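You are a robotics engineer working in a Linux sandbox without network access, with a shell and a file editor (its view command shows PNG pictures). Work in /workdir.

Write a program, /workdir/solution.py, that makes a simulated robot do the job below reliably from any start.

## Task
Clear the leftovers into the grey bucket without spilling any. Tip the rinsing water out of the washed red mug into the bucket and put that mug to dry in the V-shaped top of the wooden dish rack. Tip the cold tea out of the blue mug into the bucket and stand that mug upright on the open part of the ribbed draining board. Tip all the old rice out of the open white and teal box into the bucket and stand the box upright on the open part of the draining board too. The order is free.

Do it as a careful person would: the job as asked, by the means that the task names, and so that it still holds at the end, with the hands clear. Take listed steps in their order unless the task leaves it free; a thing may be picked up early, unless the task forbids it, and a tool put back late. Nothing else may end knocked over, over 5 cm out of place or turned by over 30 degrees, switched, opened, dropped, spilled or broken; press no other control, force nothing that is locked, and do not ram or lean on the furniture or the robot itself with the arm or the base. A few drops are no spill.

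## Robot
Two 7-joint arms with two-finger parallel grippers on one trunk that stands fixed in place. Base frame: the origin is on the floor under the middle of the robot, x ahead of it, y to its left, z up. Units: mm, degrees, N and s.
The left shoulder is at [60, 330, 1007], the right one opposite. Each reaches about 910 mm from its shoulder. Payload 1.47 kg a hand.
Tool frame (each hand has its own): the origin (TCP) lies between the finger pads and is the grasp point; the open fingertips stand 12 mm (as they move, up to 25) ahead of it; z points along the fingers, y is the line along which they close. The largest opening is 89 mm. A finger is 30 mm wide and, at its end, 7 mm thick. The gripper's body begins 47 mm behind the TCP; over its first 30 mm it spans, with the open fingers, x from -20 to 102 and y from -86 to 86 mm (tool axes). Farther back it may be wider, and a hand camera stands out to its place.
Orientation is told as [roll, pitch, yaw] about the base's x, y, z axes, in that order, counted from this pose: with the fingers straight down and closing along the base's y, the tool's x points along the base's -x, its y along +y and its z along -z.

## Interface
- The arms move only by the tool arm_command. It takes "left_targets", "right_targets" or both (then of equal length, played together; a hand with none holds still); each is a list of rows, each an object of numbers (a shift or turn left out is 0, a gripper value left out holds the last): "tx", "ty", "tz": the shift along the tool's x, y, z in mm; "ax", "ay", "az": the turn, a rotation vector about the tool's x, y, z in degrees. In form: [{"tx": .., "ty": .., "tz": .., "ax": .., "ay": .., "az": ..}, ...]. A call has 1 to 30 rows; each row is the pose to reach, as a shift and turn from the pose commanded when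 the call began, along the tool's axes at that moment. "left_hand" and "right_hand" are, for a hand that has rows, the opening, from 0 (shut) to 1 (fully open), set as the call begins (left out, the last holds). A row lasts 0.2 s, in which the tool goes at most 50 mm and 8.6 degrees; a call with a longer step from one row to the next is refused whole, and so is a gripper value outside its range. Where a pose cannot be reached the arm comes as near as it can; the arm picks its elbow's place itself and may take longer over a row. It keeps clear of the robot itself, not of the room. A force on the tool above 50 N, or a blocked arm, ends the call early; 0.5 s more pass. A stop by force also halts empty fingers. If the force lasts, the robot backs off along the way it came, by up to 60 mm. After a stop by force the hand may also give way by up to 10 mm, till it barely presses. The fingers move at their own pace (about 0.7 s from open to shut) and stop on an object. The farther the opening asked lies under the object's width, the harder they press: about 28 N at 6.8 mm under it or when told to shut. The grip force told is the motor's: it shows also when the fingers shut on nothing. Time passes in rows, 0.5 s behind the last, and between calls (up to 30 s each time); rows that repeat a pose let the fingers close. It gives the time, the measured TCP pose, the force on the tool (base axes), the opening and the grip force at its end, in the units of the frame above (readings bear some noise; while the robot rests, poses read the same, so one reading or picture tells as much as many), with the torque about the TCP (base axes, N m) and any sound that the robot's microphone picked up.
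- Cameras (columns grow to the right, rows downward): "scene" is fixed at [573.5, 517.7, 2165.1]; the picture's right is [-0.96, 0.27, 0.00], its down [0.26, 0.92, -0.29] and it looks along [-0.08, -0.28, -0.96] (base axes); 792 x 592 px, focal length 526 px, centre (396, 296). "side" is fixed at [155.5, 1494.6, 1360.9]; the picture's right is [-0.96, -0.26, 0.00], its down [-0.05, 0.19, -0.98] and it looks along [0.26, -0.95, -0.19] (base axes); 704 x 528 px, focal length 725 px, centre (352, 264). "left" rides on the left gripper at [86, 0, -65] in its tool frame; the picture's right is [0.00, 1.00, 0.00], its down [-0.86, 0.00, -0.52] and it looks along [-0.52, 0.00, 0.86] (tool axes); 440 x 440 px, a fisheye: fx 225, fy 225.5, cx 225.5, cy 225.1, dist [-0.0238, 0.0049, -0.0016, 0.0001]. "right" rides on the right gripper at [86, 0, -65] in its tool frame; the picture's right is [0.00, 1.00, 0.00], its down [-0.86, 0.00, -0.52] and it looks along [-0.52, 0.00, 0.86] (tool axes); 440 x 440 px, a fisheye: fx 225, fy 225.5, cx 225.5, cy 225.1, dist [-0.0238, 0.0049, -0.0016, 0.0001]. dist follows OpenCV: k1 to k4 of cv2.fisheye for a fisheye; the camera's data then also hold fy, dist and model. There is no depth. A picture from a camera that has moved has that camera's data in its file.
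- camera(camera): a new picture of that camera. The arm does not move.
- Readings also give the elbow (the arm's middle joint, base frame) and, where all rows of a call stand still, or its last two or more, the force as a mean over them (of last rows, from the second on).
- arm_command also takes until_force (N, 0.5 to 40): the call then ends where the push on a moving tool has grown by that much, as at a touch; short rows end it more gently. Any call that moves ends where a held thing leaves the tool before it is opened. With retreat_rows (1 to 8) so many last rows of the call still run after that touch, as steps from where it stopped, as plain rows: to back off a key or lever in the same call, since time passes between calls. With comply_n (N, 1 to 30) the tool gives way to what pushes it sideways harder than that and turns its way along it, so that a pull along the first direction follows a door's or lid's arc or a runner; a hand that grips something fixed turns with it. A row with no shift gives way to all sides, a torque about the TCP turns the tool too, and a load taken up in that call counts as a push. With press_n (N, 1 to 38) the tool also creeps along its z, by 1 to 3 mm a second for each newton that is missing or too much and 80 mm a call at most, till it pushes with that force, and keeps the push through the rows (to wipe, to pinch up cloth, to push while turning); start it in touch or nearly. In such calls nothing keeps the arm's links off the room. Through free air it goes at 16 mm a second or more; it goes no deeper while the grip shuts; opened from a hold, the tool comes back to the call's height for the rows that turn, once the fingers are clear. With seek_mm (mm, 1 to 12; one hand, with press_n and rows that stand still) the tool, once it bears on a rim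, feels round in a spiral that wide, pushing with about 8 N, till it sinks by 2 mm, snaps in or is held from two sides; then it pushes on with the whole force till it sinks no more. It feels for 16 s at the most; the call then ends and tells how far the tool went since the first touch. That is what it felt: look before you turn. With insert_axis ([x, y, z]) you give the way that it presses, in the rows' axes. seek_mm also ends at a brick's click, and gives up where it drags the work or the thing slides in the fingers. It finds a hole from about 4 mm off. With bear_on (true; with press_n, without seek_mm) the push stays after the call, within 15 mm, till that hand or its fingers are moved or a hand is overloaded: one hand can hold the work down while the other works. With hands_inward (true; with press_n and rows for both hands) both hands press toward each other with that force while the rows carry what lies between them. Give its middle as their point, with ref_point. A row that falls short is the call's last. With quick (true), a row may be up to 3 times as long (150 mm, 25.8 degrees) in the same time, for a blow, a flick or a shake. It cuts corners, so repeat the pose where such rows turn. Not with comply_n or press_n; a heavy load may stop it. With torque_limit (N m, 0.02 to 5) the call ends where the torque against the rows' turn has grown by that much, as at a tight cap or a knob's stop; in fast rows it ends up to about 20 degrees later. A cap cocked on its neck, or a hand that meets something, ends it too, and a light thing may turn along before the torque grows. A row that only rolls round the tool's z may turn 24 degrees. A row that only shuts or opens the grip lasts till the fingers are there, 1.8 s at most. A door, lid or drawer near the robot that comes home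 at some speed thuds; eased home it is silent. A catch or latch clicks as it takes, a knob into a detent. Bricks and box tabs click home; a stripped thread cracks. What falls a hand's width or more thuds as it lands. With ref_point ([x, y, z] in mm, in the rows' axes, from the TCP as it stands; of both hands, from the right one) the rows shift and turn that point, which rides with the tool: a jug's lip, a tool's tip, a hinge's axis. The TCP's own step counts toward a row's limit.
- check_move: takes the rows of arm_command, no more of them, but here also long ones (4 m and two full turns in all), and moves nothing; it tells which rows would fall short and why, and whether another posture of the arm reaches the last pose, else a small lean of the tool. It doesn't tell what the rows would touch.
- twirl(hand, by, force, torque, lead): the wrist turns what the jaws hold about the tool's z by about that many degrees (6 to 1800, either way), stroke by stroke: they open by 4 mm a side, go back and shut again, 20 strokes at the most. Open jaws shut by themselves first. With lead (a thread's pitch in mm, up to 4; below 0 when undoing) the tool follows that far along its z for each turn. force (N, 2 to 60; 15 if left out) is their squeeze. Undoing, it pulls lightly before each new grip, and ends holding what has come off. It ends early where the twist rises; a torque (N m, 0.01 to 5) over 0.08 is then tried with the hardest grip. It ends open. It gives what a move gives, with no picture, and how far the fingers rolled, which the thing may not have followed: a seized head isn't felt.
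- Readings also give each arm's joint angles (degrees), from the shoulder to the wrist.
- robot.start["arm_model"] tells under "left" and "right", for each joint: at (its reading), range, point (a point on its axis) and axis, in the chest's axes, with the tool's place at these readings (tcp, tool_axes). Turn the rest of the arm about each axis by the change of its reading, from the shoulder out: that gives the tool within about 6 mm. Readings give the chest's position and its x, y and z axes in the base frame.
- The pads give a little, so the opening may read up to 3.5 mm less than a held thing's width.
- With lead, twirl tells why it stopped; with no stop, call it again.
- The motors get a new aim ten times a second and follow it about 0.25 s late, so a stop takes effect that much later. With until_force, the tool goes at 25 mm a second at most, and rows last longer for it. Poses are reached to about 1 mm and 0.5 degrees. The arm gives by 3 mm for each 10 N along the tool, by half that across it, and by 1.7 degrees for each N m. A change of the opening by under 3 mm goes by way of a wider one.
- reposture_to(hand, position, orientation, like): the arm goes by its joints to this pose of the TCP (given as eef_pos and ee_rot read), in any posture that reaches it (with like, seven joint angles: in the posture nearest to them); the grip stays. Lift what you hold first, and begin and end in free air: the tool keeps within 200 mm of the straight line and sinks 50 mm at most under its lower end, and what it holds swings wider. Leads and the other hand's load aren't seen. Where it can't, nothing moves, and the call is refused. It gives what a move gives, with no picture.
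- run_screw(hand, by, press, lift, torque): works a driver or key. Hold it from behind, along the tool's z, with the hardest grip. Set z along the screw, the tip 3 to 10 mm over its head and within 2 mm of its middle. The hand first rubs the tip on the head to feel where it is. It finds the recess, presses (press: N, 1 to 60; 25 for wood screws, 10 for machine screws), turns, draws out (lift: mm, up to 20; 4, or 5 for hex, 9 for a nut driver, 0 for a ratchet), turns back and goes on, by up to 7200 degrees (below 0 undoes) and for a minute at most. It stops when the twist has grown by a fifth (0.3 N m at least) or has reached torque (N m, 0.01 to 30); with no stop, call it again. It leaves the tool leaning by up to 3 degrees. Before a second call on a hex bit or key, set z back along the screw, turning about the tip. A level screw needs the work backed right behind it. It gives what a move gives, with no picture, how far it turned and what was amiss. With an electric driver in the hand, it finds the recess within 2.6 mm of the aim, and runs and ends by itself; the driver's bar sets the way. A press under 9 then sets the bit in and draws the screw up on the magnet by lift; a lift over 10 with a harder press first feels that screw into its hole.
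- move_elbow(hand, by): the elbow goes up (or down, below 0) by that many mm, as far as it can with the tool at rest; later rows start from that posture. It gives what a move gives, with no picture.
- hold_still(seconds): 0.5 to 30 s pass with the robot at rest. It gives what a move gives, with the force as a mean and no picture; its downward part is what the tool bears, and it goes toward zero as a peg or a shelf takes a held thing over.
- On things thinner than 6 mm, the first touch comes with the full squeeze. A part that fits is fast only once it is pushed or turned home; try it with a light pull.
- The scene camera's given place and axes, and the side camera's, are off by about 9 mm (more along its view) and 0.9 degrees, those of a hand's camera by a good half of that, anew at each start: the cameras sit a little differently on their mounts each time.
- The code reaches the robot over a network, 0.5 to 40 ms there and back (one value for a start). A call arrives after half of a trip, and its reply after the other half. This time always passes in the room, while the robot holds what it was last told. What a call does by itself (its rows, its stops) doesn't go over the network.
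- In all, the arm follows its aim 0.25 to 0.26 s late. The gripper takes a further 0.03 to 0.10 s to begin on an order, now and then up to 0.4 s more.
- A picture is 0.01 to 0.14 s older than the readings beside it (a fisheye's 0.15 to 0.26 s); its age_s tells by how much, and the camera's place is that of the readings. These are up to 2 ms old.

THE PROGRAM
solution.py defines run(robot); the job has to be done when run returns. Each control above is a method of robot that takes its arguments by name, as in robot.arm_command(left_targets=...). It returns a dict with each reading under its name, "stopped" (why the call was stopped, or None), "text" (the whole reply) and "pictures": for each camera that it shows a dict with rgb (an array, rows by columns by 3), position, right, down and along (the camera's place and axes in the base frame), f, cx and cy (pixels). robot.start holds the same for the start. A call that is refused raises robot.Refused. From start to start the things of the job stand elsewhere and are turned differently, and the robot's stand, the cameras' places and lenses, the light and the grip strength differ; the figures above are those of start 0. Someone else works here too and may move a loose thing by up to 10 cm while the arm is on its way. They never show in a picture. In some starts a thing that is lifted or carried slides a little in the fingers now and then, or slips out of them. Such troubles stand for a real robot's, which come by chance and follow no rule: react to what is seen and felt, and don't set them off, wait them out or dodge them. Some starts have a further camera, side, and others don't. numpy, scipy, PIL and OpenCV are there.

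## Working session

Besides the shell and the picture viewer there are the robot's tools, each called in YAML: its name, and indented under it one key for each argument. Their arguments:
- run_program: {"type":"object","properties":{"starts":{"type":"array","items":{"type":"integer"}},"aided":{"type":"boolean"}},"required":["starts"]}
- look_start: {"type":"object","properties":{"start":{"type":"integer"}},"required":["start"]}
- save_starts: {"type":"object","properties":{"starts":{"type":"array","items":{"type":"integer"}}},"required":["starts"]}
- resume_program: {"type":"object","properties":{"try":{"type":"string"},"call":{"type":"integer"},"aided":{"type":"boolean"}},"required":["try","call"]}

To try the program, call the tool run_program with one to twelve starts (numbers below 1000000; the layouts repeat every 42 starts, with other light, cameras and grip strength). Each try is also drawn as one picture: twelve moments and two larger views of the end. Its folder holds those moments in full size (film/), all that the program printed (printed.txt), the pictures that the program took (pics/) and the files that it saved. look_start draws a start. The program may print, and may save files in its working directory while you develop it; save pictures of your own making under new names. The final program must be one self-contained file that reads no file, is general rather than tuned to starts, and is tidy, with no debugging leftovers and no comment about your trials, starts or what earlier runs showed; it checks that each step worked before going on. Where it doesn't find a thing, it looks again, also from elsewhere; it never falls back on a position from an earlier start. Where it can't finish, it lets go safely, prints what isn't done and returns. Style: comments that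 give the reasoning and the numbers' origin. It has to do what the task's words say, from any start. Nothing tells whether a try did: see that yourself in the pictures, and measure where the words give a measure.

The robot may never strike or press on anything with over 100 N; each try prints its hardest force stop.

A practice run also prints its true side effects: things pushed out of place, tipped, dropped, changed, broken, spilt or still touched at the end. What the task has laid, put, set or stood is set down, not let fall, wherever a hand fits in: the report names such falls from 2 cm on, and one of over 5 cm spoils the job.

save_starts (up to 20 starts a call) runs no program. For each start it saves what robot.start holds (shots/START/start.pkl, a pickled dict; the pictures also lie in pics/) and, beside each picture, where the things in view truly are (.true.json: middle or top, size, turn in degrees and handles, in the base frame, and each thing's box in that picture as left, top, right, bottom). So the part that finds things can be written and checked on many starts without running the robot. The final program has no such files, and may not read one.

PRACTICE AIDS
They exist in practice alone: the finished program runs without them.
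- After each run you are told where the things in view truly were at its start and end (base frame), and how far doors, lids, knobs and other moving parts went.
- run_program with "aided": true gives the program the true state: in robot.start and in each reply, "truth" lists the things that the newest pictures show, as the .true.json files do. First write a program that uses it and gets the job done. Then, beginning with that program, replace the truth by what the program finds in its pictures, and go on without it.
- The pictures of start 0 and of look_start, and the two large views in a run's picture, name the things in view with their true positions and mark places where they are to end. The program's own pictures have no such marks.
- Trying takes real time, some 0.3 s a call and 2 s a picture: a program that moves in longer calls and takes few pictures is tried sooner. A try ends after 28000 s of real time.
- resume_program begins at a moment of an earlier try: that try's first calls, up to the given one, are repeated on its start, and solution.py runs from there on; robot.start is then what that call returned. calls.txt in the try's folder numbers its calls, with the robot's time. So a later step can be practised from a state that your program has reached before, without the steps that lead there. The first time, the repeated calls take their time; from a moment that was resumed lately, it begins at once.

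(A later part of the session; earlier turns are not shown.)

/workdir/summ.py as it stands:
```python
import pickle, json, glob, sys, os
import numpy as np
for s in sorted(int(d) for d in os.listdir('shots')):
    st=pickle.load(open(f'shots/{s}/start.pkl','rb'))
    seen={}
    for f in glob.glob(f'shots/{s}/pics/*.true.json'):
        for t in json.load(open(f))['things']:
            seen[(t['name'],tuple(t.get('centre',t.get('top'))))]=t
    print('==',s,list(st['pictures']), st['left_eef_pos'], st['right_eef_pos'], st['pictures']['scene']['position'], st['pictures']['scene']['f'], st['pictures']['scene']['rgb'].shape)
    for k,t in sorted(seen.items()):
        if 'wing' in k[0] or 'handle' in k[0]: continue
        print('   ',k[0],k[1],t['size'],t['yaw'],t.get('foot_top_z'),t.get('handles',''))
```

```bash
cd /workdir; sed -i "s/t\['size'\],t\['yaw'\]/t.get('size'),t.get('yaw')/" summ.py; python3 summ.py
```

```text
== 0 ['scene', 'right', 'left', 'side'] [305.6, 244.6, 1253.0] [327.3, -451.9, 1253.0] [ 573.5  517.7 2165.1] 526.5 (592, 792, 3)
    bucket (597.0, 191.0, 869.0) [280.0, 276.0, 265.0] -90.0 [737.0, 1002.0] 
    dish rack (671.0, -419.0, 1049.0) [280.0, 412.0, 286.0] -90.0 [906.0, 1193.0] 
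    dish rack (671.0, -411.0, 1056.0) [200.0, 340.0] -90.0 None 
    draining board (595.0, -115.0, 905.0) [200.0, 250.0] -90.0 None 
    fragrant rice box (573.0, 656.0, 989.0) [115.0, 48.0, 170.0] 176.0 [904.0, 1074.0] 
    mug (421.0, 595.0, 951.0) [116.0, 78.0, 95.0] 140.0 [904.0, 999.0] [[380.0, 630.0, 959.0]]
    mug (684.0, -52.0, 951.0) [116.0, 78.0, 95.0] 111.0 [903.0, 1000.0] [[664.0, -2.0, 959.0]]
== 1 ['scene', 'right', 'left', 'side'] [291.9, 132.1, 1317.7] [307.8, -88.5, 1274.9] [ 184.8  314.9 2174.4] 531.0 (592, 792, 3)
    bucket (497.0, 91.0, 869.0) [280.0, 276.0, 265.0] -90.0 [737.0, 1002.0] 
    dish rack (571.0, -511.0, 1056.0) [200.0, 340.0] -90.0 None 
    draining board (495.0, -215.0, 905.0) [200.0, 250.0] -90.0 None 
    fragrant rice box (484.0, 487.0, 989.0) [115.0, 48.0, 170.0] 34.0 [904.0, 1074.0] 
    mug (265.0, 417.0, 951.0) [116.0, 78.0, 95.0] -164.0 [904.0, 999.0] [[213.0, 402.0, 959.0]]
    mug (502.0, -247.0, 952.0) [116.0, 78.0, 95.0] 104.0 [904.0, 1001.0] [[488.0, -195.0, 960.0]]
    tap spout (664.0, -60.0, 1160.0) None None None [[655.0, -24.0, 1192.0]]
== 2 ['scene', 'right', 'left', 'side'] [348.0, 179.6, 1253.0] [308.6, -84.8, 1253.0] [ 527.    95.3 2238.1] 552.3 (592, 792, 3)
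    bucket (582.0, 99.0, 869.0) [280.0, 276.0, 265.0] 175.0 [737.0, 1002.0] 
    dish rack (620.0, -485.0, 1056.0) [200.0, 340.0] -97.0 None 
    draining board (545.0, -215.0, 905.0) [200.0, 250.0] -90.0 None 
    fragrant rice box (547.0, 463.0, 989.0) [115.0, 48.0, 170.0] -82.0 [904.0, 1074.0] 
    mug (410.0, 511.0, 951.0) [116.0, 78.0, 95.0] 27.0 [904.0, 999.0] [[458.0, 536.0, 959.0]]
    mug (574.0, -190.0, 952.0) [116.0, 78.0, 95.0] -9.0 [904.0, 1000.0] [[627.0, -198.0, 960.0]]
    tap spout (714.0, -60.0, 1160.0) None None None [[705.0, -24.0, 1192.0]]
== 3 ['scene', 'right', 'left', 'side'] [357.7, 159.4, 1253.0] [302.6, -105.5, 1288.9] [ 259.7  270.5 2132.3] 569.0 (592, 792, 3)
    bucket (497.0, 91.0, 869.0) [280.0, 276.0, 265.0] -90.0 [737.0, 1002.0] 
    dish rack (571.0, -511.0, 1056.0) [200.0, 340.0] -90.0 None 
    draining board (495.0, -215.0, 905.0) [200.0, 250.0] -90.0 None 
    fragrant rice box (404.0, 485.0, 989.0) [115.0, 48.0, 170.0] -108.0 [904.0, 1074.0] 
    mug (500.0, 412.0, 951.0) [116.0, 78.0, 95.0] -88.0 [904.0, 999.0] [[502.0, 358.0, 959.0]]
    mug (558.0, -230.0, 952.0) [116.0, 78.0, 95.0] -65.0 [904.0, 1000.0] [[581.0, -278.0, 961.0]]
    small whisk (651.0, 432.0, 1004.0) [39.0, 39.0, 188.0] -69.0 [908.0, 1099.0] 
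    tap spout (664.0, -60.0, 1160.0) None None None [[655.0, -24.0, 1192.0]]
== 4 ['scene', 'right', 'left', 'side'] [285.8, 267.6, 1253.1] [387.6, -53.7, 1279.6] [ 365.1  348.2 2214.1] 455.7 (592, 792, 3)
    bucket (497.0, 191.0, 869.0) [280.0, 276.0, 265.0] -90.0 [737.0, 1002.0] 
    cup shelf (572.0, -265.0, 965.0) None None None [[572.0, -226.0, 983.0]]
    dish rack (557.0, -408.0, 1056.0) [200.0, 340.0] -93.0 None 
    draining board (495.0, -115.0, 905.0) [200.0, 250.0] -90.0 None 
    fragrant rice box (471.0, 615.0, 989.0) [115.0, 48.0, 170.0] -84.0 [904.0, 1074.0] 
    mug (342.0, 605.0, 951.0) [116.0, 78.0, 95.0] 19.0 [904.0, 999.0] [[393.0, 623.0, 959.0]]
    mug (467.0, -155.0, 952.0) [116.0, 78.0, 95.0] -124.0 [904.0, 1001.0] [[437.0, -200.0, 961.0]]
    tap heat collar (681.0, 28.0, 975.0) None None None [[681.0, 27.0, 975.0]]
    tap lever (681.0, 59.0, 1010.0) None None None [[681.0, 67.0, 1042.0]]
    tap spout (664.0, 40.0, 1160.0) None None None [[655.0, 76.0, 1192.0]]
== 5 ['scene', 'right', 'left', 'side'] [312.0, 236.3, 1288.5] [316.3, -473.1, 1253.0] [ 315.2  392.4 2159.9] 495.8 (592, 792, 3)
    bucket (597.0, 191.0, 869.0) [280.0, 276.0, 265.0] -90.0 [737.0, 1002.0] 
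    dish rack (671.0, -419.0, 1049.0) [280.0, 412.0, 286.0] -90.0 [906.0, 1193.0] 
    dish rack (671.0, -411.0, 1056.0) [200.0, 340.0] -90.0 None 
    draining board (595.0, -115.0, 905.0) [200.0, 250.0] -90.0 None 
    fragrant rice box (548.0, 567.0, 989.0) [115.0, 48.0, 170.0] -133.0 [904.0, 1074.0] 
    mug (421.0, 535.0, 951.0) [116.0, 78.0, 95.0] 99.0 [904.0, 999.0] [[413.0, 587.0, 959.0]]
    mug (669.0, -185.0, 953.0) [116.0, 78.0, 95.0] -34.0 [905.0, 1001.0] [[713.0, -215.0, 961.0]]
== 6 ['scene', 'right', 'left', 'side'] [245.0, 206.5, 1312.2] [320.1, -11.2, 1253.1] [ 500.9  123.  2253.1] 637.0 (592, 792, 3)
    bucket (547.0, 141.0, 869.0) [280.0, 276.0, 265.0] -90.0 [737.0, 1002.0] 
    dish rack (555.0, -453.0, 1059.0) [200.0, 340.0] -81.0 None 
    draining board (545.0, -165.0, 905.0) [200.0, 250.0] -90.0 None 
    fragrant rice box (508.0, 565.0, 989.0) [115.0, 48.0, 170.0] 56.0 [904.0, 1074.0] 
    mug (324.0, 563.0, 951.0) [116.0, 78.0, 95.0] 11.0 [904.0, 999.0] [[376.0, 574.0, 959.0]]
    mug (618.0, -116.0, 951.0) [116.0, 78.0, 95.0] -53.0 [903.0, 1000.0] [[650.0, -158.0, 960.0]]
    tap spout (714.0, -10.0, 1160.0) None None None [[705.0, 26.0, 1192.0]]
== 7 ['scene', 'right', 'left', 'side'] [252.3, 197.6, 1330.4] [405.8, -531.8, 1252.8] [ 270.3 -138.4 2210.6] 616.6 (592, 792, 3)
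    bucket (568.0, 127.0, 869.0) [280.0, 276.0, 265.0] -89.0 [737.0, 1002.0] 
    dish rack (630.0, -415.0, 1049.0) [280.0, 412.0, 286.0] -91.0 [906.0, 1193.0] 
    dish rack (630.0, -407.0, 1056.0) [200.0, 340.0] -91.0 None 
    draining board (545.0, -165.0, 905.0) [200.0, 250.0] -90.0 None 
    fragrant rice box (551.0, 496.0, 989.0) [115.0, 48.0, 170.0] -53.0 [904.0, 1074.0] 
    mug (325.0, 555.0, 951.0) [116.0, 78.0, 95.0] 45.0 [904.0, 999.0] [[363.0, 592.0, 959.0]]
    mug (638.0, -160.0, 952.0) [116.0, 78.0, 95.0] -64.0 [904.0, 1000.0] [[661.0, -208.0, 960.0]]
== 8 ['scene', 'right', 'left', 'side'] [303.6, 247.2, 1253.0] [319.4, -22.8, 1273.3] [ 435.5  490.4 2179.4] 504.8 (592, 792, 3)
    bucket (547.0, 141.0, 869.0) [280.0, 276.0, 265.0] -90.0 [737.0, 1002.0] 
    dish rack (621.0, -461.0, 1056.0) [200.0, 340.0] -90.0 None 
    draining board (545.0, -165.0, 905.0) [200.0, 250.0] -90.0 None 
    fragrant rice box (554.0, 606.0, 989.0) [115.0, 48.0, 170.0] 154.0 [904.0, 1074.0] 
    mug (336.0, 540.0, 951.0) [116.0, 78.0, 95.0] -168.0 [904.0, 999.0] [[283.0, 529.0, 959.0]]
    mug (479.0, -154.0, 952.0) [116.0, 78.0, 95.0] 43.0 [904.0, 1000.0] [[519.0, -118.0, 959.0]]
    tap spout (714.0, -10.0, 1160.0) None None None [[705.0, 26.0, 1192.0]]
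== 9 ['scene', 'right', 'left', 'side'] [292.4, 260.5, 1298.0] [320.0, -16.0, 1252.9] [ 295.3  500.9 2222.2] 506.9 (592, 792, 3)
    bucket (497.0, 191.0, 869.0) [280.0, 276.0, 265.0] -90.0 [737.0, 1002.0] 
    dish rack (571.0, -411.0, 1056.0) [200.0, 340.0] -90.0 None 
    draining board (495.0, -115.0, 905.0) [200.0, 250.0] -90.0 None 
    fragrant rice box (424.0, 544.0, 989.0) [115.0, 48.0, 170.0] -134.0 [904.0, 1074.0] 
    mug (254.0, 663.0, 951.0) [116.0, 78.0, 95.0] -58.0 [904.0, 999.0] [[282.0, 617.0, 959.0]]
    mug (529.0, -52.0, 951.0) [116.0, 78.0, 95.0] -102.0 [903.0, 1000.0] [[519.0, -104.0, 960.0]]
    tap lever (681.0, 59.0, 1010.0) None None None [[681.0, 67.0, 1042.0]]
    tap spout (664.0, 40.0, 1160.0) None None None [[655.0, 76.0, 1192.0]]
== 10 ['scene', 'right', 'left', 'side'] [312.2, 236.7, 1253.0] [388.0, -52.6, 1252.6] [ 582.9  160.4 2255.5] 522.9 (592, 792, 3)
    bucket (547.0, 141.0, 869.0) [280.0, 276.0, 265.0] -90.0 [737.0, 1002.0] 
    dish rack (621.0, -461.0, 1056.0) [200.0, 340.0] -90.0 None 
    draining board (545.0, -165.0, 905.0) [200.0, 250.0] -90.0 None 
    fragrant rice box (450.0, 587.0, 989.0) [115.0, 48.0, 170.0] -78.0 [904.0, 1074.0] 
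    mug (338.0, 514.0, 951.0) [116.0, 78.0, 95.0] -104.0 [904.0, 999.0] [[324.0, 462.0, 959.0]]
    mug (587.0, -211.0, 953.0) [116.0, 78.0, 95.0] -76.0 [904.0, 1001.0] [[600.0, -263.0, 961.0]]
    tap heat collar (731.0, -22.0, 975.0) None None None [[731.0, -23.0, 975.0]]
    tap lever (731.0, 9.0, 1010.0) None None None [[731.0, 17.0, 1042.0]]
    tap spout (714.0, -10.0, 1160.0) None None None [[705.0, 26.0, 1192.0]]
== 11 ['scene', 'right', 'left', 'side'] [238.6, 213.8, 1341.4] [315.9, -54.2, 1252.8] [ 269.6  386.9 2170.5] 466.0 (592, 792, 3)
    bucket (520.0, 145.0, 869.0) [280.0, 276.0, 265.0] -3.0 [737.0, 1002.0] 
    dish rack (571.0, -461.0, 1056.0) [200.0, 340.0] -90.0 None 
    draining board (495.0, -165.0, 905.0) [200.0, 250.0] -90.0 None 
    fragrant rice box (274.0, 609.0, 989.0) [115.0, 48.0, 170.0] 18.0 [904.0, 1074.0] 
    mug (414.0, 491.0, 951.0) [116.0, 78.0, 95.0] -106.0 [904.0, 999.0] [[399.0, 439.0, 959.0]]
    mug (449.0, -229.0, 953.0) [116.0, 78.0, 95.0] -18.0 [905.0, 1001.0] [[500.0, -245.0, 961.0]]
    tap lever (681.0, 9.0, 1010.0) None None None [[681.0, 17.0, 1042.0]]
    tap spout (664.0, -10.0, 1160.0) None None None [[655.0, 26.0, 1192.0]]
== 12 ['scene', 'right', 'left', 'side'] [265.5, 179.6, 1304.8] [307.2, -91.5, 1280.6] [ 445.8  379.3 2196.5] 554.6 (592, 792, 3)
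    bucket (547.0, 141.0, 869.0) [280.0, 276.0, 265.0] -90.0 [737.0, 1002.0] 
    dish rack (621.0, -461.0, 1056.0) [200.0, 340.0] -90.0 None 
    draining board (545.0, -165.0, 905.0) [200.0, 250.0] -90.0 None 
    fragrant rice box (325.0, 437.0, 989.0) [115.0, 48.0, 170.0] -4.0 [904.0, 1074.0] 
    mug (412.0, 577.0, 951.0) [116.0, 78.0, 95.0] -23.0 [904.0, 999.0] [[461.0, 556.0, 959.0]]
    mug (565.0, -213.0, 953.0) [116.0, 78.0, 95.0] 27.0 [904.0, 1001.0] [[613.0, -188.0, 960.0]]
    tap spout (714.0, -10.0, 1160.0) None None None [[705.0, 26.0, 1192.0]]
== 13 ['scene', 'right', 'left', 'side'] [295.5, 257.0, 1252.9] [311.9, -73.7, 1252.8] [ 559.8  -55.  2237.7] 617.2 (592, 792, 3)
    bucket (556.0, 145.0, 869.0) [280.0, 276.0, 265.0] 6.0 [737.0, 1002.0] 
    dish rack (621.0, -461.0, 1056.0) [200.0, 340.0] -90.0 None 
    draining board (545.0, -165.0, 905.0) [200.0, 250.0] -90.0 None 
    fragrant rice box (479.0, 522.0, 989.0) [115.0, 48.0, 170.0] 112.0 [904.0, 1074.0] 
    mug (337.0, 508.0, 951.0) [116.0, 78.0, 95.0] 13.0 [904.0, 999.0] [[389.0, 520.0, 959.0]]
    mug (559.0, -92.0, 951.0) [116.0, 78.0, 95.0] 48.0 [903.0, 999.0] [[595.0, -53.0, 959.0]]
    tap spout (714.0, -10.0, 1160.0) None None None [[705.0, 26.0, 1192.0]]
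== 14 ['scene', 'right', 'left', 'side'] [314.3, 233.6, 1252.7] [315.5, -54.7, 1283.7] [ 550.8  233.2 2212. ] 541.0 (592, 792, 3)
    bucket (595.0, 143.0, 869.0) [280.0, 276.0, 265.0] -82.0 [737.0, 1002.0] 
    dish rack (621.0, -461.0, 1056.0) [200.0, 340.0] -90.0 None 
    fragrant rice box (441.0, 508.0, 989.0) [115.0, 48.0, 170.0] -91.0 [904.0, 1074.0] 
    mug (306.0, 489.0, 951.0) [116.0, 78.0, 95.0] -107.0 [904.0, 999.0] [[291.0, 437.0, 959.0]]
    mug (505.0, -132.0, 952.0) [116.0, 78.0, 95.0] -11.0 [904.0, 1000.0] [[557.0, -142.0, 960.0]]
    tap spout (714.0, -10.0, 1160.0) None None None [[705.0, 26.0, 1192.0]]
== 15 ['scene', 'right', 'left', 'side'] [274.4, 279.2, 1308.9] [319.7, -19.0, 1252.9] [ 166.9 -215.  2205.7] 653.1 (592, 792, 3)
    bucket (508.0, 211.0, 869.0) [280.0, 276.0, 265.0] -90.0 [737.0, 1002.0] 
    dish rack (571.0, -411.0, 1056.0) [200.0, 340.0] -90.0 None 
    draining board (495.0, -115.0, 905.0) [200.0, 250.0] -90.0 None 
    fragrant rice box (510.0, 604.0, 989.0) [115.0, 48.0, 170.0] -57.0 [904.0, 1074.0] 
    mug (261.0, 525.0, 951.0) [116.0, 78.0, 95.0] -36.0 [904.0, 999.0] [[304.0, 494.0, 959.0]]
    mug (423.0, -117.0, 952.0) [116.0, 78.0, 95.0] 43.0 [904.0, 1000.0] [[462.0, -81.0, 960.0]]
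    tap lever (681.0, 59.0, 1010.0) None None None [[681.0, 67.0, 1042.0]]
    tap spout (664.0, 40.0, 1160.0) None None None [[655.0, 76.0, 1192.0]]
== 16 ['scene', 'right', 'left', 'side'] [306.6, 243.7, 1253.1] [320.4, -3.8, 1253.2] [ 356.6  383.6 2229.5] 465.2 (592, 792, 3)
    bucket (497.0, 141.0, 869.0) [280.0, 276.0, 265.0] -90.0 [737.0, 1002.0] 
    dish rack (571.0, -445.0, 1056.0) [200.0, 340.0] -100.0 None 
    fragrant rice box (409.0, 563.0, 989.0) [115.0, 48.0, 170.0] 104.0 [904.0, 1074.0] 
    mug (270.0, 582.0, 951.0) [116.0, 78.0, 95.0] 77.0 [904.0, 999.0] [[282.0, 635.0, 959.0]]
    mug (466.0, -144.0, 952.0) [116.0, 78.0, 95.0] 109.0 [904.0, 1000.0] [[449.0, -93.0, 959.0]]
    tap lever (681.0, 9.0, 1010.0) None None None [[681.0, 17.0, 1042.0]]
    tap spout (664.0, -10.0, 1160.0) None None None [[655.0, 26.0, 1192.0]]
== 17 ['scene', 'right', 'left', 'side'] [350.3, 366.2, 1253.0] [320.3, 9.7, 1253.1] [ 724.1  367.1 2207.6] 603.2 (592, 792, 3)
    bucket (547.0, 191.0, 869.0) [280.0, 276.0, 265.0] -90.0 [737.0, 1002.0] 
    dish rack (621.0, -411.0, 1056.0) [200.0, 340.0] -90.0 None 
    draining board (545.0, -115.0, 905.0) [200.0, 250.0] -90.0 None 
    fragrant rice box (571.0, 655.0, 989.0) [115.0, 48.0, 170.0] -82.0 [904.0, 1074.0] 
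    mug (349.0, 589.0, 951.0) [116.0, 78.0, 95.0] 118.0 [904.0, 999.0] [[324.0, 636.0, 959.0]]
    mug (622.0, -86.0, 952.0) [116.0, 78.0, 95.0] -89.0 [904.0, 1000.0] [[623.0, -140.0, 960.0]]
    small whisk (701.0, 532.0, 1004.0) [39.0, 39.0, 188.0] -69.0 [908.0, 1099.0] 
    table spoon (701.0, 543.0, 990.0) [40.0, 11.0, 205.0] 129.0 [906.0, 1074.0] 
    tap spout (714.0, 40.0, 1160.0) None None None [[705.0, 76.0, 1192.0]]
== 18 ['scene', 'right', 'left', 'side'] [212.8, 239.6, 1328.2] [320.3, 4.3, 1253.0] [ 402.8 -295.4 2211.5] 472.7 (592, 792, 3)
    bucket (497.0, 191.0, 869.0) [280.0, 276.0, 265.0] -90.0 [737.0, 1002.0] 
    dish rack (571.0, -411.0, 1056.0) [200.0, 340.0] -90.0 None 
    draining board (495.0, -115.0, 905.0) [200.0, 250.0] -90.0 None 
    fragrant rice box (415.0, 645.0, 989.0) [115.0, 48.0, 170.0] -17.0 [904.0, 1074.0] 
    mug (276.0, 675.0, 951.0) [116.0, 78.0, 95.0] 89.0 [904.0, 999.0] [[277.0, 728.0, 959.0]]
    mug (416.0, -133.0, 952.0) [116.0, 78.0, 95.0] 67.0 [904.0, 1001.0] [[437.0, -84.0, 960.0]]
    tap lever (681.0, 59.0, 1010.0) None None None [[681.0, 67.0, 1042.0]]
    tap spout (664.0, 40.0, 1160.0) None None None [[655.0, 76.0, 1192.0]]
== 19 ['scene', 'right', 'left', 'side'] [262.3, 184.3, 1328.7] [461.3, -34.3, 1252.2] [ -16.4    9.6 1493.6] 365.8 (592, 792, 3)
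    bucket (597.0, 191.0, 869.0) [280.0, 276.0, 265.0] -90.0 [737.0, 1002.0] 
    cup shelf (679.0, -268.0, 965.0) None None None [[677.0, -229.0, 983.0]]
    dish rack (671.0, -411.0, 1056.0) [200.0, 340.0] -90.0 None 
    draining board (595.0, -115.0, 905.0) [200.0, 250.0] -90.0 None 
    fragrant rice box (523.0, 549.0, 989.0) [115.0, 48.0, 170.0] -50.0 [904.0, 1074.0] 
    mug (367.0, 590.0, 951.0) [116.0, 78.0, 95.0] 54.0 [904.0, 999.0] [[398.0, 634.0, 959.0]]
    mug (612.0, -79.0, 952.0) [116.0, 78.0, 95.0] 177.0 [904.0, 1000.0] [[559.0, -76.0, 960.0]]
    tap heat collar (781.0, 28.0, 975.0) None None None [[781.0, 27.0, 975.0]]
    tap lever (781.0, 59.0, 1010.0) None None None [[781.0, 67.0, 1042.0]]
    tap spout (764.0, 40.0, 1160.0) None None None [[755.0, 76.0, 1192.0]]
== 20 ['scene', 'right', 'left', 'side'] [272.0, 169.2, 1253.1] [317.5, -42.8, 1299.4] [ 492.   -12.7 2261.1] 640.8 (592, 792, 3)
    bucket (534.0, 153.0, 869.0) [280.0, 276.0, 265.0] -90.0 [737.0, 1002.0] 
    dish rack (571.0, -461.0, 1056.0) [200.0, 340.0] -90.0 None 
    draining board (495.0, -165.0, 905.0) [200.0, 250.0] -90.0 None 
    fragrant rice box (500.0, 572.0, 989.0) [115.0, 48.0, 170.0] -83.0 [904.0, 1074.0] 
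    mug (262.0, 544.0, 951.0) [116.0, 78.0, 95.0] 171.0 [904.0, 999.0] [[209.0, 552.0, 959.0]]
    mug (549.0, -190.0, 952.0) [116.0, 78.0, 95.0] 11.0 [904.0, 1000.0] [[601.0, -180.0, 960.0]]
    tap spout (664.0, -10.0, 1160.0) None None None [[655.0, 26.0, 1192.0]]
== 21 ['scene', 'right', 'left', 'side'] [274.6, 279.0, 1253.1] [387.9, -52.0, 1252.7] [ 565.6  387.4 2173.9] 590.0 (592, 792, 3)
    bucket (547.0, 191.0, 869.0) [280.0, 276.0, 265.0] -90.0 [737.0, 1002.0] 
    cup shelf (572.0, -240.0, 968.0) None None None [[556.0, -203.0, 986.0]]
    dish rack (613.0, -377.0, 1059.0) [200.0, 340.0] -70.0 None 
    draining board (545.0, -115.0, 905.0) [200.0, 250.0] -90.0 None 
    fragrant rice box (552.0, 524.0, 989.0) [115.0, 48.0, 170.0] 76.0 [904.0, 1074.0] 
    mug (454.0, 575.0, 951.0) [116.0, 78.0, 95.0] 80.0 [904.0, 999.0] [[463.0, 627.0, 959.0]]
    mug (616.0, -53.0, 951.0) [116.0, 78.0, 95.0] -133.0 [903.0, 1000.0] [[580.0, -92.0, 960.0]]
    tap heat collar (731.0, 28.0, 975.0) None None None [[731.0, 27.0, 975.0]]
    tap lever (731.0, 59.0, 1010.0) None None None [[731.0, 67.0, 1042.0]]
    tap spout (714.0, 40.0, 1160.0) None None None [[705.0, 76.0, 1192.0]]
== 22 ['scene', 'right', 'left', 'side'] [258.4, 189.7, 1310.5] [319.2, -28.8, 1253.0] [ 159.9  269.  2205.7] 570.5 (592, 792, 3)
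    bucket (497.0, 141.0, 869.0) [280.0, 276.0, 265.0] -90.0 [737.0, 1002.0] 
    dish rack (563.0, -458.0, 1056.0) [200.0, 340.0] -87.0 None 
    draining board (495.0, -165.0, 905.0) [200.0, 250.0] -90.0 None 
    fragrant rice box (448.0, 536.0, 989.0) [115.0, 48.0, 170.0] -160.0 [904.0, 1074.0] 
    mug (274.0, 533.0, 951.0) [116.0, 78.0, 95.0] 42.0 [904.0, 999.0] [[314.0, 569.0, 959.0]]
    mug (481.0, -106.0, 951.0) [116.0, 78.0, 95.0] 113.0 [903.0, 1000.0] [[460.0, -57.0, 959.0]]
    tap lever (681.0, 9.0, 1010.0) None None None [[681.0, 17.0, 1042.0]]
    tap spout (664.0, -10.0, 1160.0) None None None [[655.0, 26.0, 1192.0]]
== 23 ['scene', 'right', 'left', 'side'] [291.8, 261.0, 1253.2] [320.1, -9.9, 1253.0] [ 490.9  250.2 2223.6] 501.1 (592, 792, 3)
    bucket (497.0, 191.0, 869.0) [280.0, 276.0, 265.0] -90.0 [737.0, 1002.0] 
    dish rack (571.0, -411.0, 1056.0) [200.0, 340.0] -90.0 None 
    draining board (495.0, -115.0, 905.0) [200.0, 250.0] -90.0 None 
    fragrant rice box (486.0, 571.0, 989.0) [115.0, 48.0, 170.0] 56.0 [904.0, 1074.0] 
    mug (275.0, 525.0, 951.0) [116.0, 78.0, 95.0] -87.0 [904.0, 999.0] [[277.0, 472.0, 959.0]]
    mug (410.0, -182.0, 953.0) [116.0, 78.0, 95.0] -149.0 [905.0, 1001.0] [[364.0, -210.0, 961.0]]
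    tap lever (681.0, 59.0, 1010.0) None None None [[681.0, 67.0, 1042.0]]
    tap spout (664.0, 40.0, 1160.0) None None None [[655.0, 76.0, 1192.0]]
== 24 ['scene', 'right', 'left', 'side'] [309.5, 240.2, 1252.8] [307.5, -90.2, 1274.9] [ 402.7  326.1 2189.2] 561.4 (592, 792, 3)
    bucket (497.0, 141.0, 869.0) [280.0, 276.0, 265.0] -90.0 [737.0, 1002.0] 
    dish rack (571.0, -461.0, 1056.0) [200.0, 340.0] -90.0 None 
    draining board (495.0, -165.0, 905.0) [200.0, 250.0] -90.0 None 
    fragrant rice box (480.0, 466.0, 989.0) [115.0, 48.0, 170.0] 152.0 [904.0, 1074.0] 
    mug (255.0, 480.0, 951.0) [116.0, 78.0, 95.0] -54.0 [904.0, 999.0] [[286.0, 437.0, 959.0]]
    mug (552.0, -186.0, 952.0) [116.0, 78.0, 95.0] -155.0 [904.0, 1000.0] [[503.0, -209.0, 961.0]]
    tap spout (664.0, -10.0, 1160.0) None None None [[655.0, 26.0, 1192.0]]
== 25 ['scene', 'right', 'left', 'side'] [278.1, 159.1, 1294.5] [309.2, -83.7, 1284.0] [ 392.7  102.3 2205.2] 604.0 (592, 792, 3)
    bucket (547.0, 91.0, 869.0) [280.0, 276.0, 265.0] -90.0 [737.0, 1002.0] 
    dish rack (566.0, -474.0, 1059.0) [200.0, 340.0] -97.0 None 
    draining board (545.0, -215.0, 905.0) [200.0, 250.0] -90.0 None 
    fragrant rice box (561.0, 473.0, 989.0) [115.0, 48.0, 170.0] -96.0 [904.0, 1074.0] 
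    mug (366.0, 428.0, 951.0) [116.0, 78.0, 95.0] -166.0 [904.0, 999.0] [[314.0, 414.0, 959.0]]
    mug (482.0, -149.0, 951.0) [116.0, 78.0, 95.0] 136.0 [903.0, 1000.0] [[444.0, -112.0, 959.0]]
    tap spout (714.0, -60.0, 1160.0) None None None [[705.0, -24.0, 1192.0]]
== 26 ['scene', 'right', 'left', 'side'] [231.7, 221.3, 1327.1] [320.2, -16.8, 1252.9] [ 496.2  243.1 2262.3] 549.5 (592, 792, 3)
    bucket (597.0, 141.0, 869.0) [280.0, 276.0, 265.0] -90.0 [737.0, 1002.0] 
    dish rack (661.0, -431.0, 1056.0) [200.0, 340.0] -95.0 None 
    draining board (595.0, -165.0, 905.0) [200.0, 250.0] -90.0 None 
    fragrant rice box (492.0, 576.0, 989.0) [115.0, 48.0, 170.0] 59.0 [904.0, 1074.0] 
    mug (334.0, 590.0, 951.0) [116.0, 78.0, 95.0] -84.0 [904.0, 999.0] [[340.0, 537.0, 959.0]]
    mug (574.0, -118.0, 951.0) [116.0, 78.0, 95.0] -29.0 [903.0, 1000.0] [[620.0, -144.0, 960.0]]
== 27 ['scene', 'right', 'left', 'side'] [301.6, 249.8, 1296.8] [316.4, -51.1, 1273.0] [ 465.8 -278.9 2199.8] 517.1 (592, 792, 3)
    bucket (547.0, 191.0, 869.0) [280.0, 276.0, 265.0] -90.0 [737.0, 1002.0] 
    dish rack (621.0, -411.0, 1056.0) [200.0, 340.0] -90.0 None 
    fragrant rice box (527.0, 643.0, 989.0) [115.0, 48.0, 170.0] -45.0 [904.0, 1074.0] 
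    mug (380.0, 496.0, 951.0) [116.0, 78.0, 95.0] -4.0 [904.0, 999.0] [[434.0, 492.0, 959.0]]
    mug (521.0, -113.0, 952.0) [116.0, 78.0, 95.0] -82.0 [904.0, 1000.0] [[528.0, -166.0, 961.0]]
    tap spout (714.0, 40.0, 1160.0) None None None [[705.0, 76.0, 1192.0]]
== 28 ['scene', 'right', 'left', 'side'] [235.2, 217.8, 1344.2] [319.8, -17.9, 1252.9] [ 379.5  307.5 2180.5] 479.7 (592, 792, 3)
    bucket (497.0, 191.0, 869.0) [280.0, 276.0, 265.0] -90.0 [737.0, 1002.0] 
    cup shelf (563.0, -243.0, 965.0) None None None [[555.0, -204.0, 983.0]]
    dish rack (576.0, -385.0, 1056.0) [200.0, 340.0] -82.0 None 
    draining board (495.0, -115.0, 905.0) [200.0, 250.0] -90.0 None 
    fragrant rice box (503.0, 518.0, 989.0) [115.0, 48.0, 170.0] -180.0 [904.0, 1074.0] 
    mug (380.0, 550.0, 951.0) [116.0, 78.0, 95.0] -84.0 [904.0, 999.0] [[386.0, 497.0, 959.0]]
    mug (573.0, -106.0, 952.0) [116.0, 78.0, 95.0] -161.0 [904.0, 1000.0] [[522.0, -124.0, 960.0]]
    tap lever (681.0, 59.0, 1010.0) None None None [[681.0, 67.0, 1042.0]]
    tap spout (664.0, 40.0, 1160.0) None None None [[655.0, 76.0, 1192.0]]
== 29 ['scene', 'right', 'left', 'side'] [258.9, 188.5, 1310.1] [387.9, -52.6, 1252.6] [ 553.7 -128.5 2249.4] 607.8 (592, 792, 3)
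    bucket (547.0, 141.0, 869.0) [280.0, 276.0, 265.0] -90.0 [737.0, 1002.0] 
    cup shelf (580.0, -297.0, 968.0) None None None [[584.0, -258.0, 986.0]]
    dish rack (552.0, -438.0, 1059.0) [200.0, 340.0] -98.0 None 
    draining board (545.0, -165.0, 905.0) [200.0, 250.0] -90.0 None 
    fragrant rice box (453.0, 504.0, 989.0) [115.0, 48.0, 170.0] 74.0 [904.0, 1074.0] 
    mug (297.0, 616.0, 951.0) [116.0, 78.0, 95.0] 9.0 [904.0, 999.0] [[350.0, 624.0, 959.0]]
    mug (619.0, -174.0, 952.0) [116.0, 78.0, 95.0] -27.0 [904.0, 1000.0] [[666.0, -198.0, 960.0]]
    tap heat collar (731.0, -22.0, 975.0) None None None [[731.0, -23.0, 975.0]]
    tap lever (731.0, 9.0, 1010.0) None None None [[731.0, 18.0, 1042.0]]
    tap spout (714.0, -9.0, 1160.0) None None None [[705.0, 26.0, 1192.0]]
== 30 ['scene', 'right', 'left', 'side'] [302.9, 248.4, 1252.8] [318.2, -37.7, 1253.1] [ 650.8  320.  2147.8] 559.4 (592, 792, 3)
    bucket (550.0, 203.0, 869.0) [280.0, 276.0, 265.0] -92.0 [737.0, 1002.0] 
    dish rack (621.0, -411.0, 1056.0) [200.0, 340.0] -90.0 None 
    draining board (545.0, -115.0, 905.0) [200.0, 250.0] -90.0 None 
    fragrant rice box (442.0, 556.0, 989.0) [115.0, 48.0, 170.0] 80.0 [904.0, 1074.0] 
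    mug (552.0, 539.0, 951.0) [116.0, 78.0, 95.0] -68.0 [904.0, 999.0] [[572.0, 490.0, 959.0]]
    mug (596.0, -49.0, 951.0) [116.0, 78.0, 95.0] -34.0 [903.0, 1000.0] [[640.0, -79.0, 960.0]]
    tap spout (714.0, 40.0, 1160.0) None None None [[705.0, 76.0, 1192.0]]
== 31 ['scene', 'right', 'left', 'side'] [247.5, 203.4, 1338.5] [327.6, -450.7, 1252.9] [ 705.5 -169.5 2203.9] 490.0 (592, 792, 3)
    bucket (597.0, 191.0, 869.0) [280.0, 276.0, 265.0] -90.0 [737.0, 1002.0] 
    dish rack (671.0, -419.0, 1049.0) [280.0, 412.0, 286.0] -90.0 [906.0, 1193.0] 
    dish rack (671.0, -411.0, 1056.0) [200.0, 340.0] -90.0 None 
    draining board (595.0, -115.0, 905.0) [200.0, 250.0] -90.0 None 
    fragrant rice box (592.0, 636.0, 989.0) [115.0, 48.0, 170.0] -26.0 [904.0, 1074.0] 
    mug (435.0, 591.0, 951.0) [116.0, 78.0, 95.0] -149.0 [904.0, 999.0] [[389.0, 563.0, 959.0]]
    mug (610.0, -42.0, 951.0) [116.0, 78.0, 95.0] 98.0 [903.0, 999.0] [[602.0, 11.0, 959.0]]
```

```bash
cd /workdir; mkdir -p v; cat > mont.py <<'E'
import sys, cv2, numpy as np
def mont(files, out, cols, scale=1.0, labels=None):
    ims=[]
    for i,f in enumerate(files):
        im=cv2.imread(f) if isinstance(f,str) else f
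        if scale!=1: im=cv2.resize(im,None,fx=scale,fy=scale,interpolation=cv2.INTER_AREA if scale<1 else cv2.INTER_CUBIC)
        im=im.copy()
        if labels: cv2.putText(im,str(labels[i]),(5,20),cv2.FONT_HERSHEY_SIMPLEX,0.6,(0,255,255),2)
        ims.append(im)
    h=max(i.shape[0] for i in ims); w=max(i.shape[1] for i in ims)
    rows=(len(ims)+cols-1)//cols
    M=np.zeros((rows*h,cols*w,3),np.uint8)
    for k,im in enumerate(ims):
        r,c=divmod(k,cols); M[r*h:r*h+im.shape[0],c*w:c*w+im.shape[1]]=im
    cv2.imwrite(out,M)
if __name__=='__main__':
    mont(sys.argv[4:],sys.argv[1],int(sys.argv[2]),float(sys.argv[3]),[f.split('/')[-1][:-4] for f in sys.argv[4:]])
E
python3 -c "
from mont import *
mont([f'shots/{s}/pics/000_scene.png' for s in range(1,13)],'v/m1.png',4,0.62,list(range(1,13)))
mont([f'shots/{s}/pics/000_scene.png' for s in range(13,25)],'v/m2.png',4,0.62,list(range(13,25)))
"
```

```text
(no output)
```

View /workdir/v/m1.png

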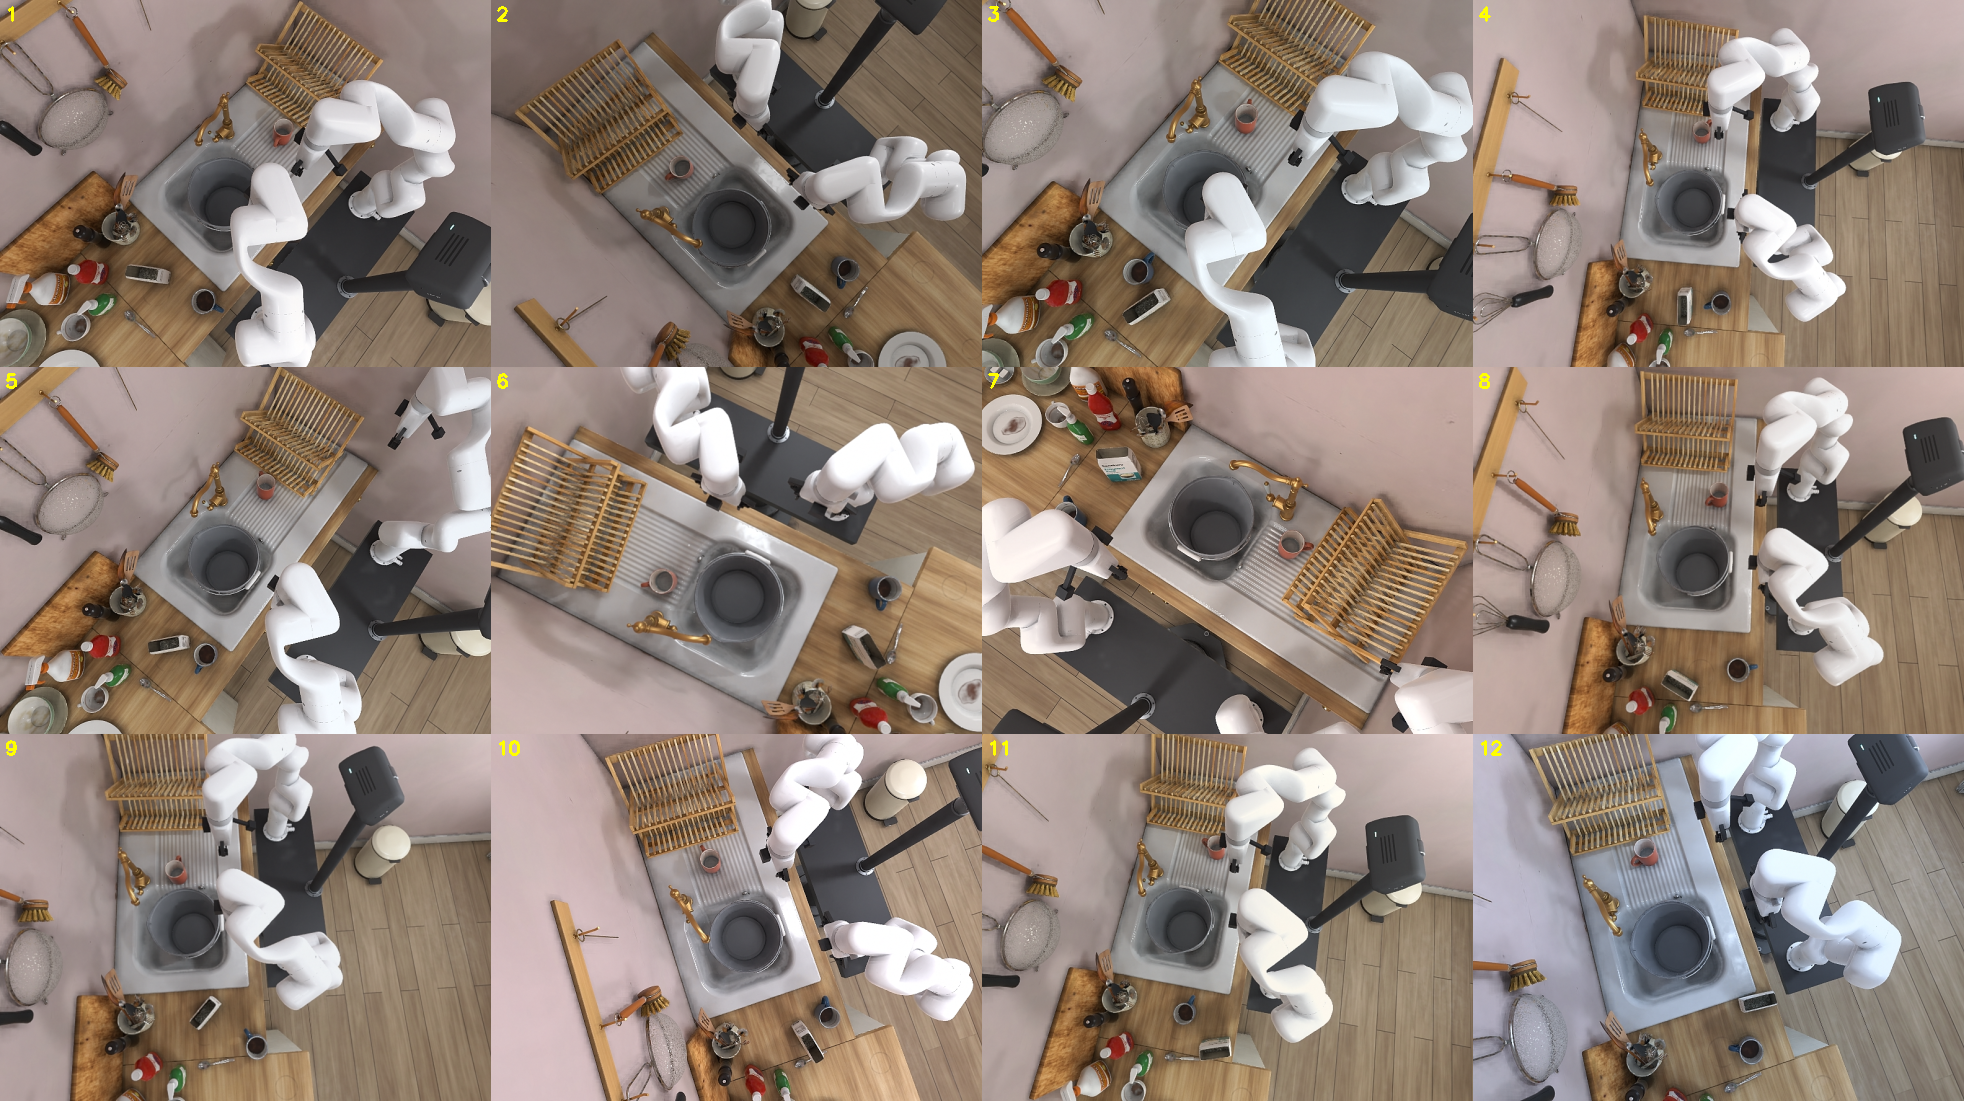

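View /workdir/v/m2.png

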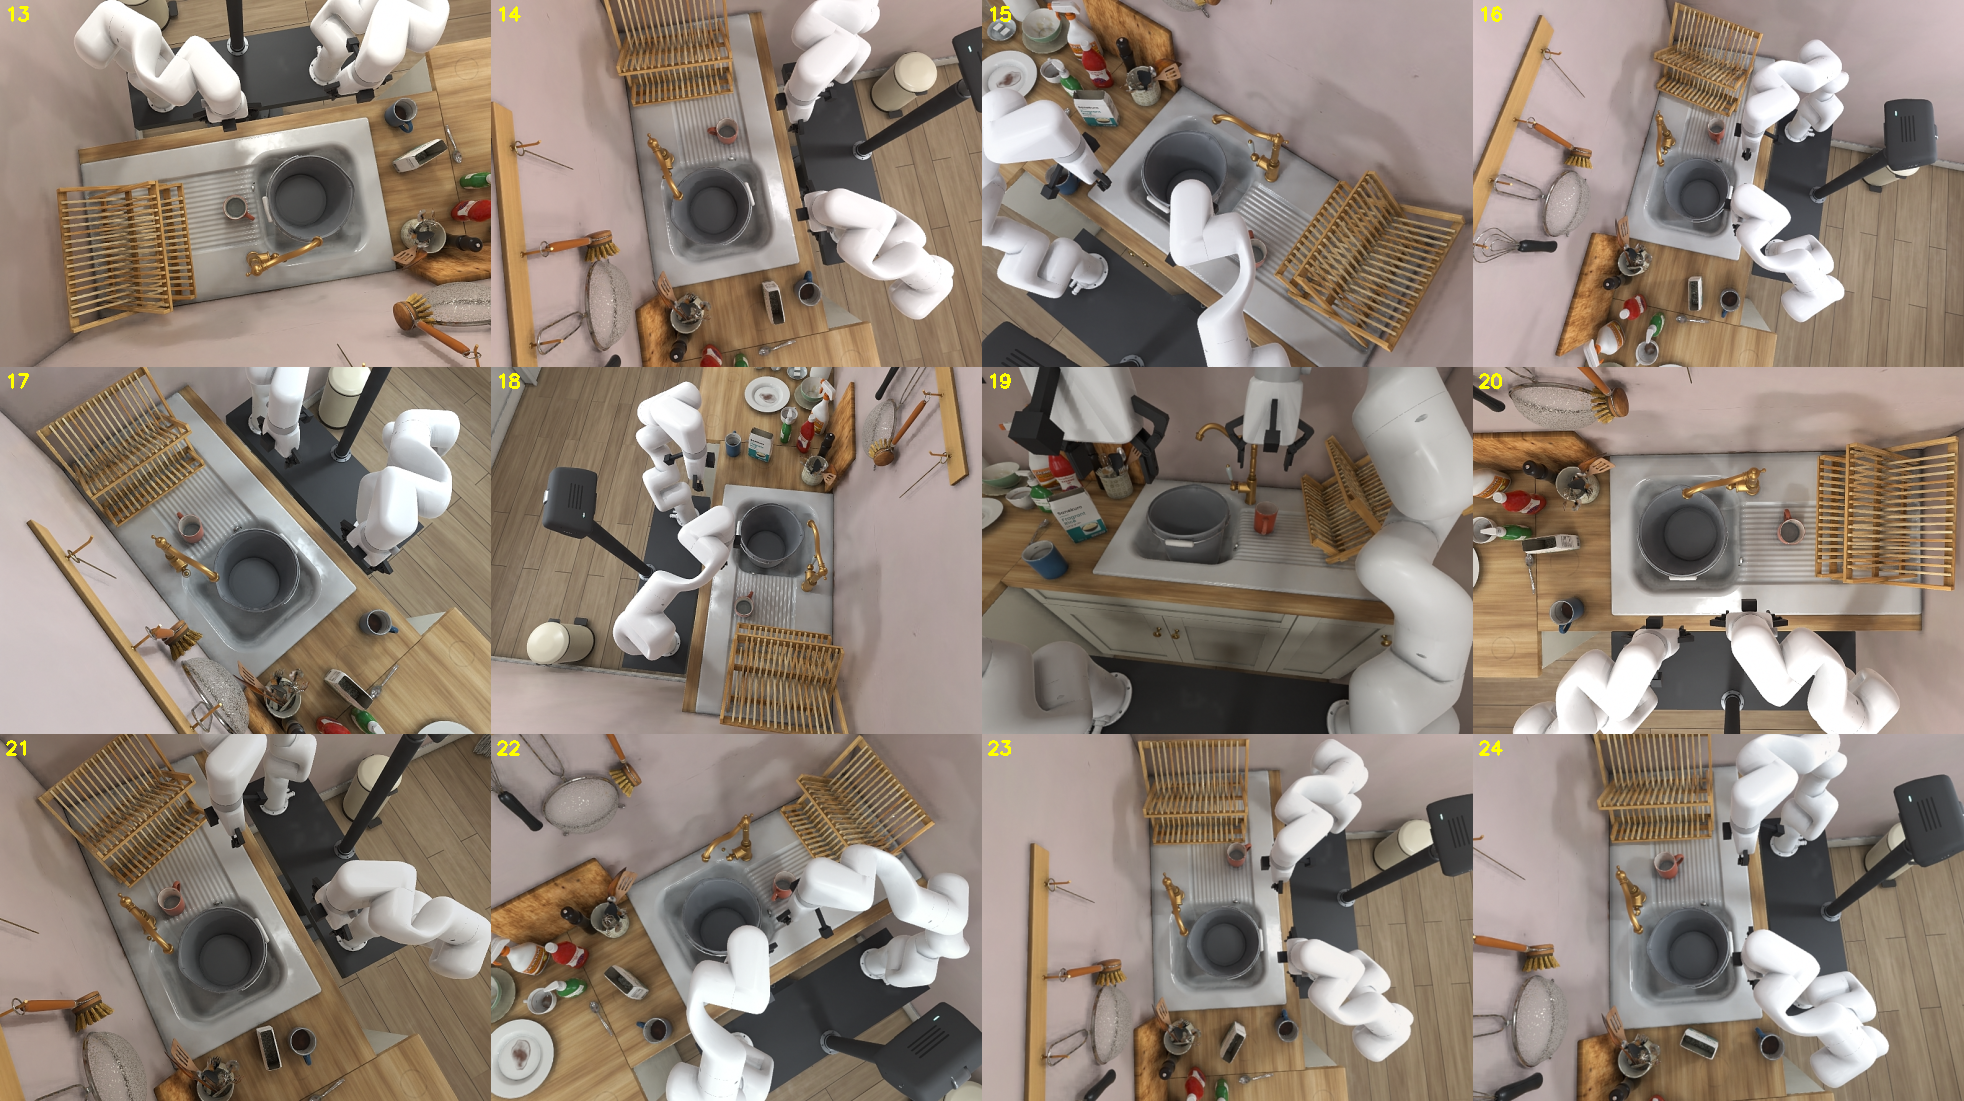

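```bash
cd /workdir; python3 -c "
from mont import *
L=[1,2,4,6,13,19,21,25,29]
mont([f'shots/{s}/pics/000_side.png' for s in L],'v/m1.png',3,0.85,L)
L=[1,2,4,19]
mont([f'shots/{s}/pics/000_{c}.png' for c in ('left','right') for s in L],'v/m2.png',4,1.0,L+L)
"
```

```text
(no output)
```

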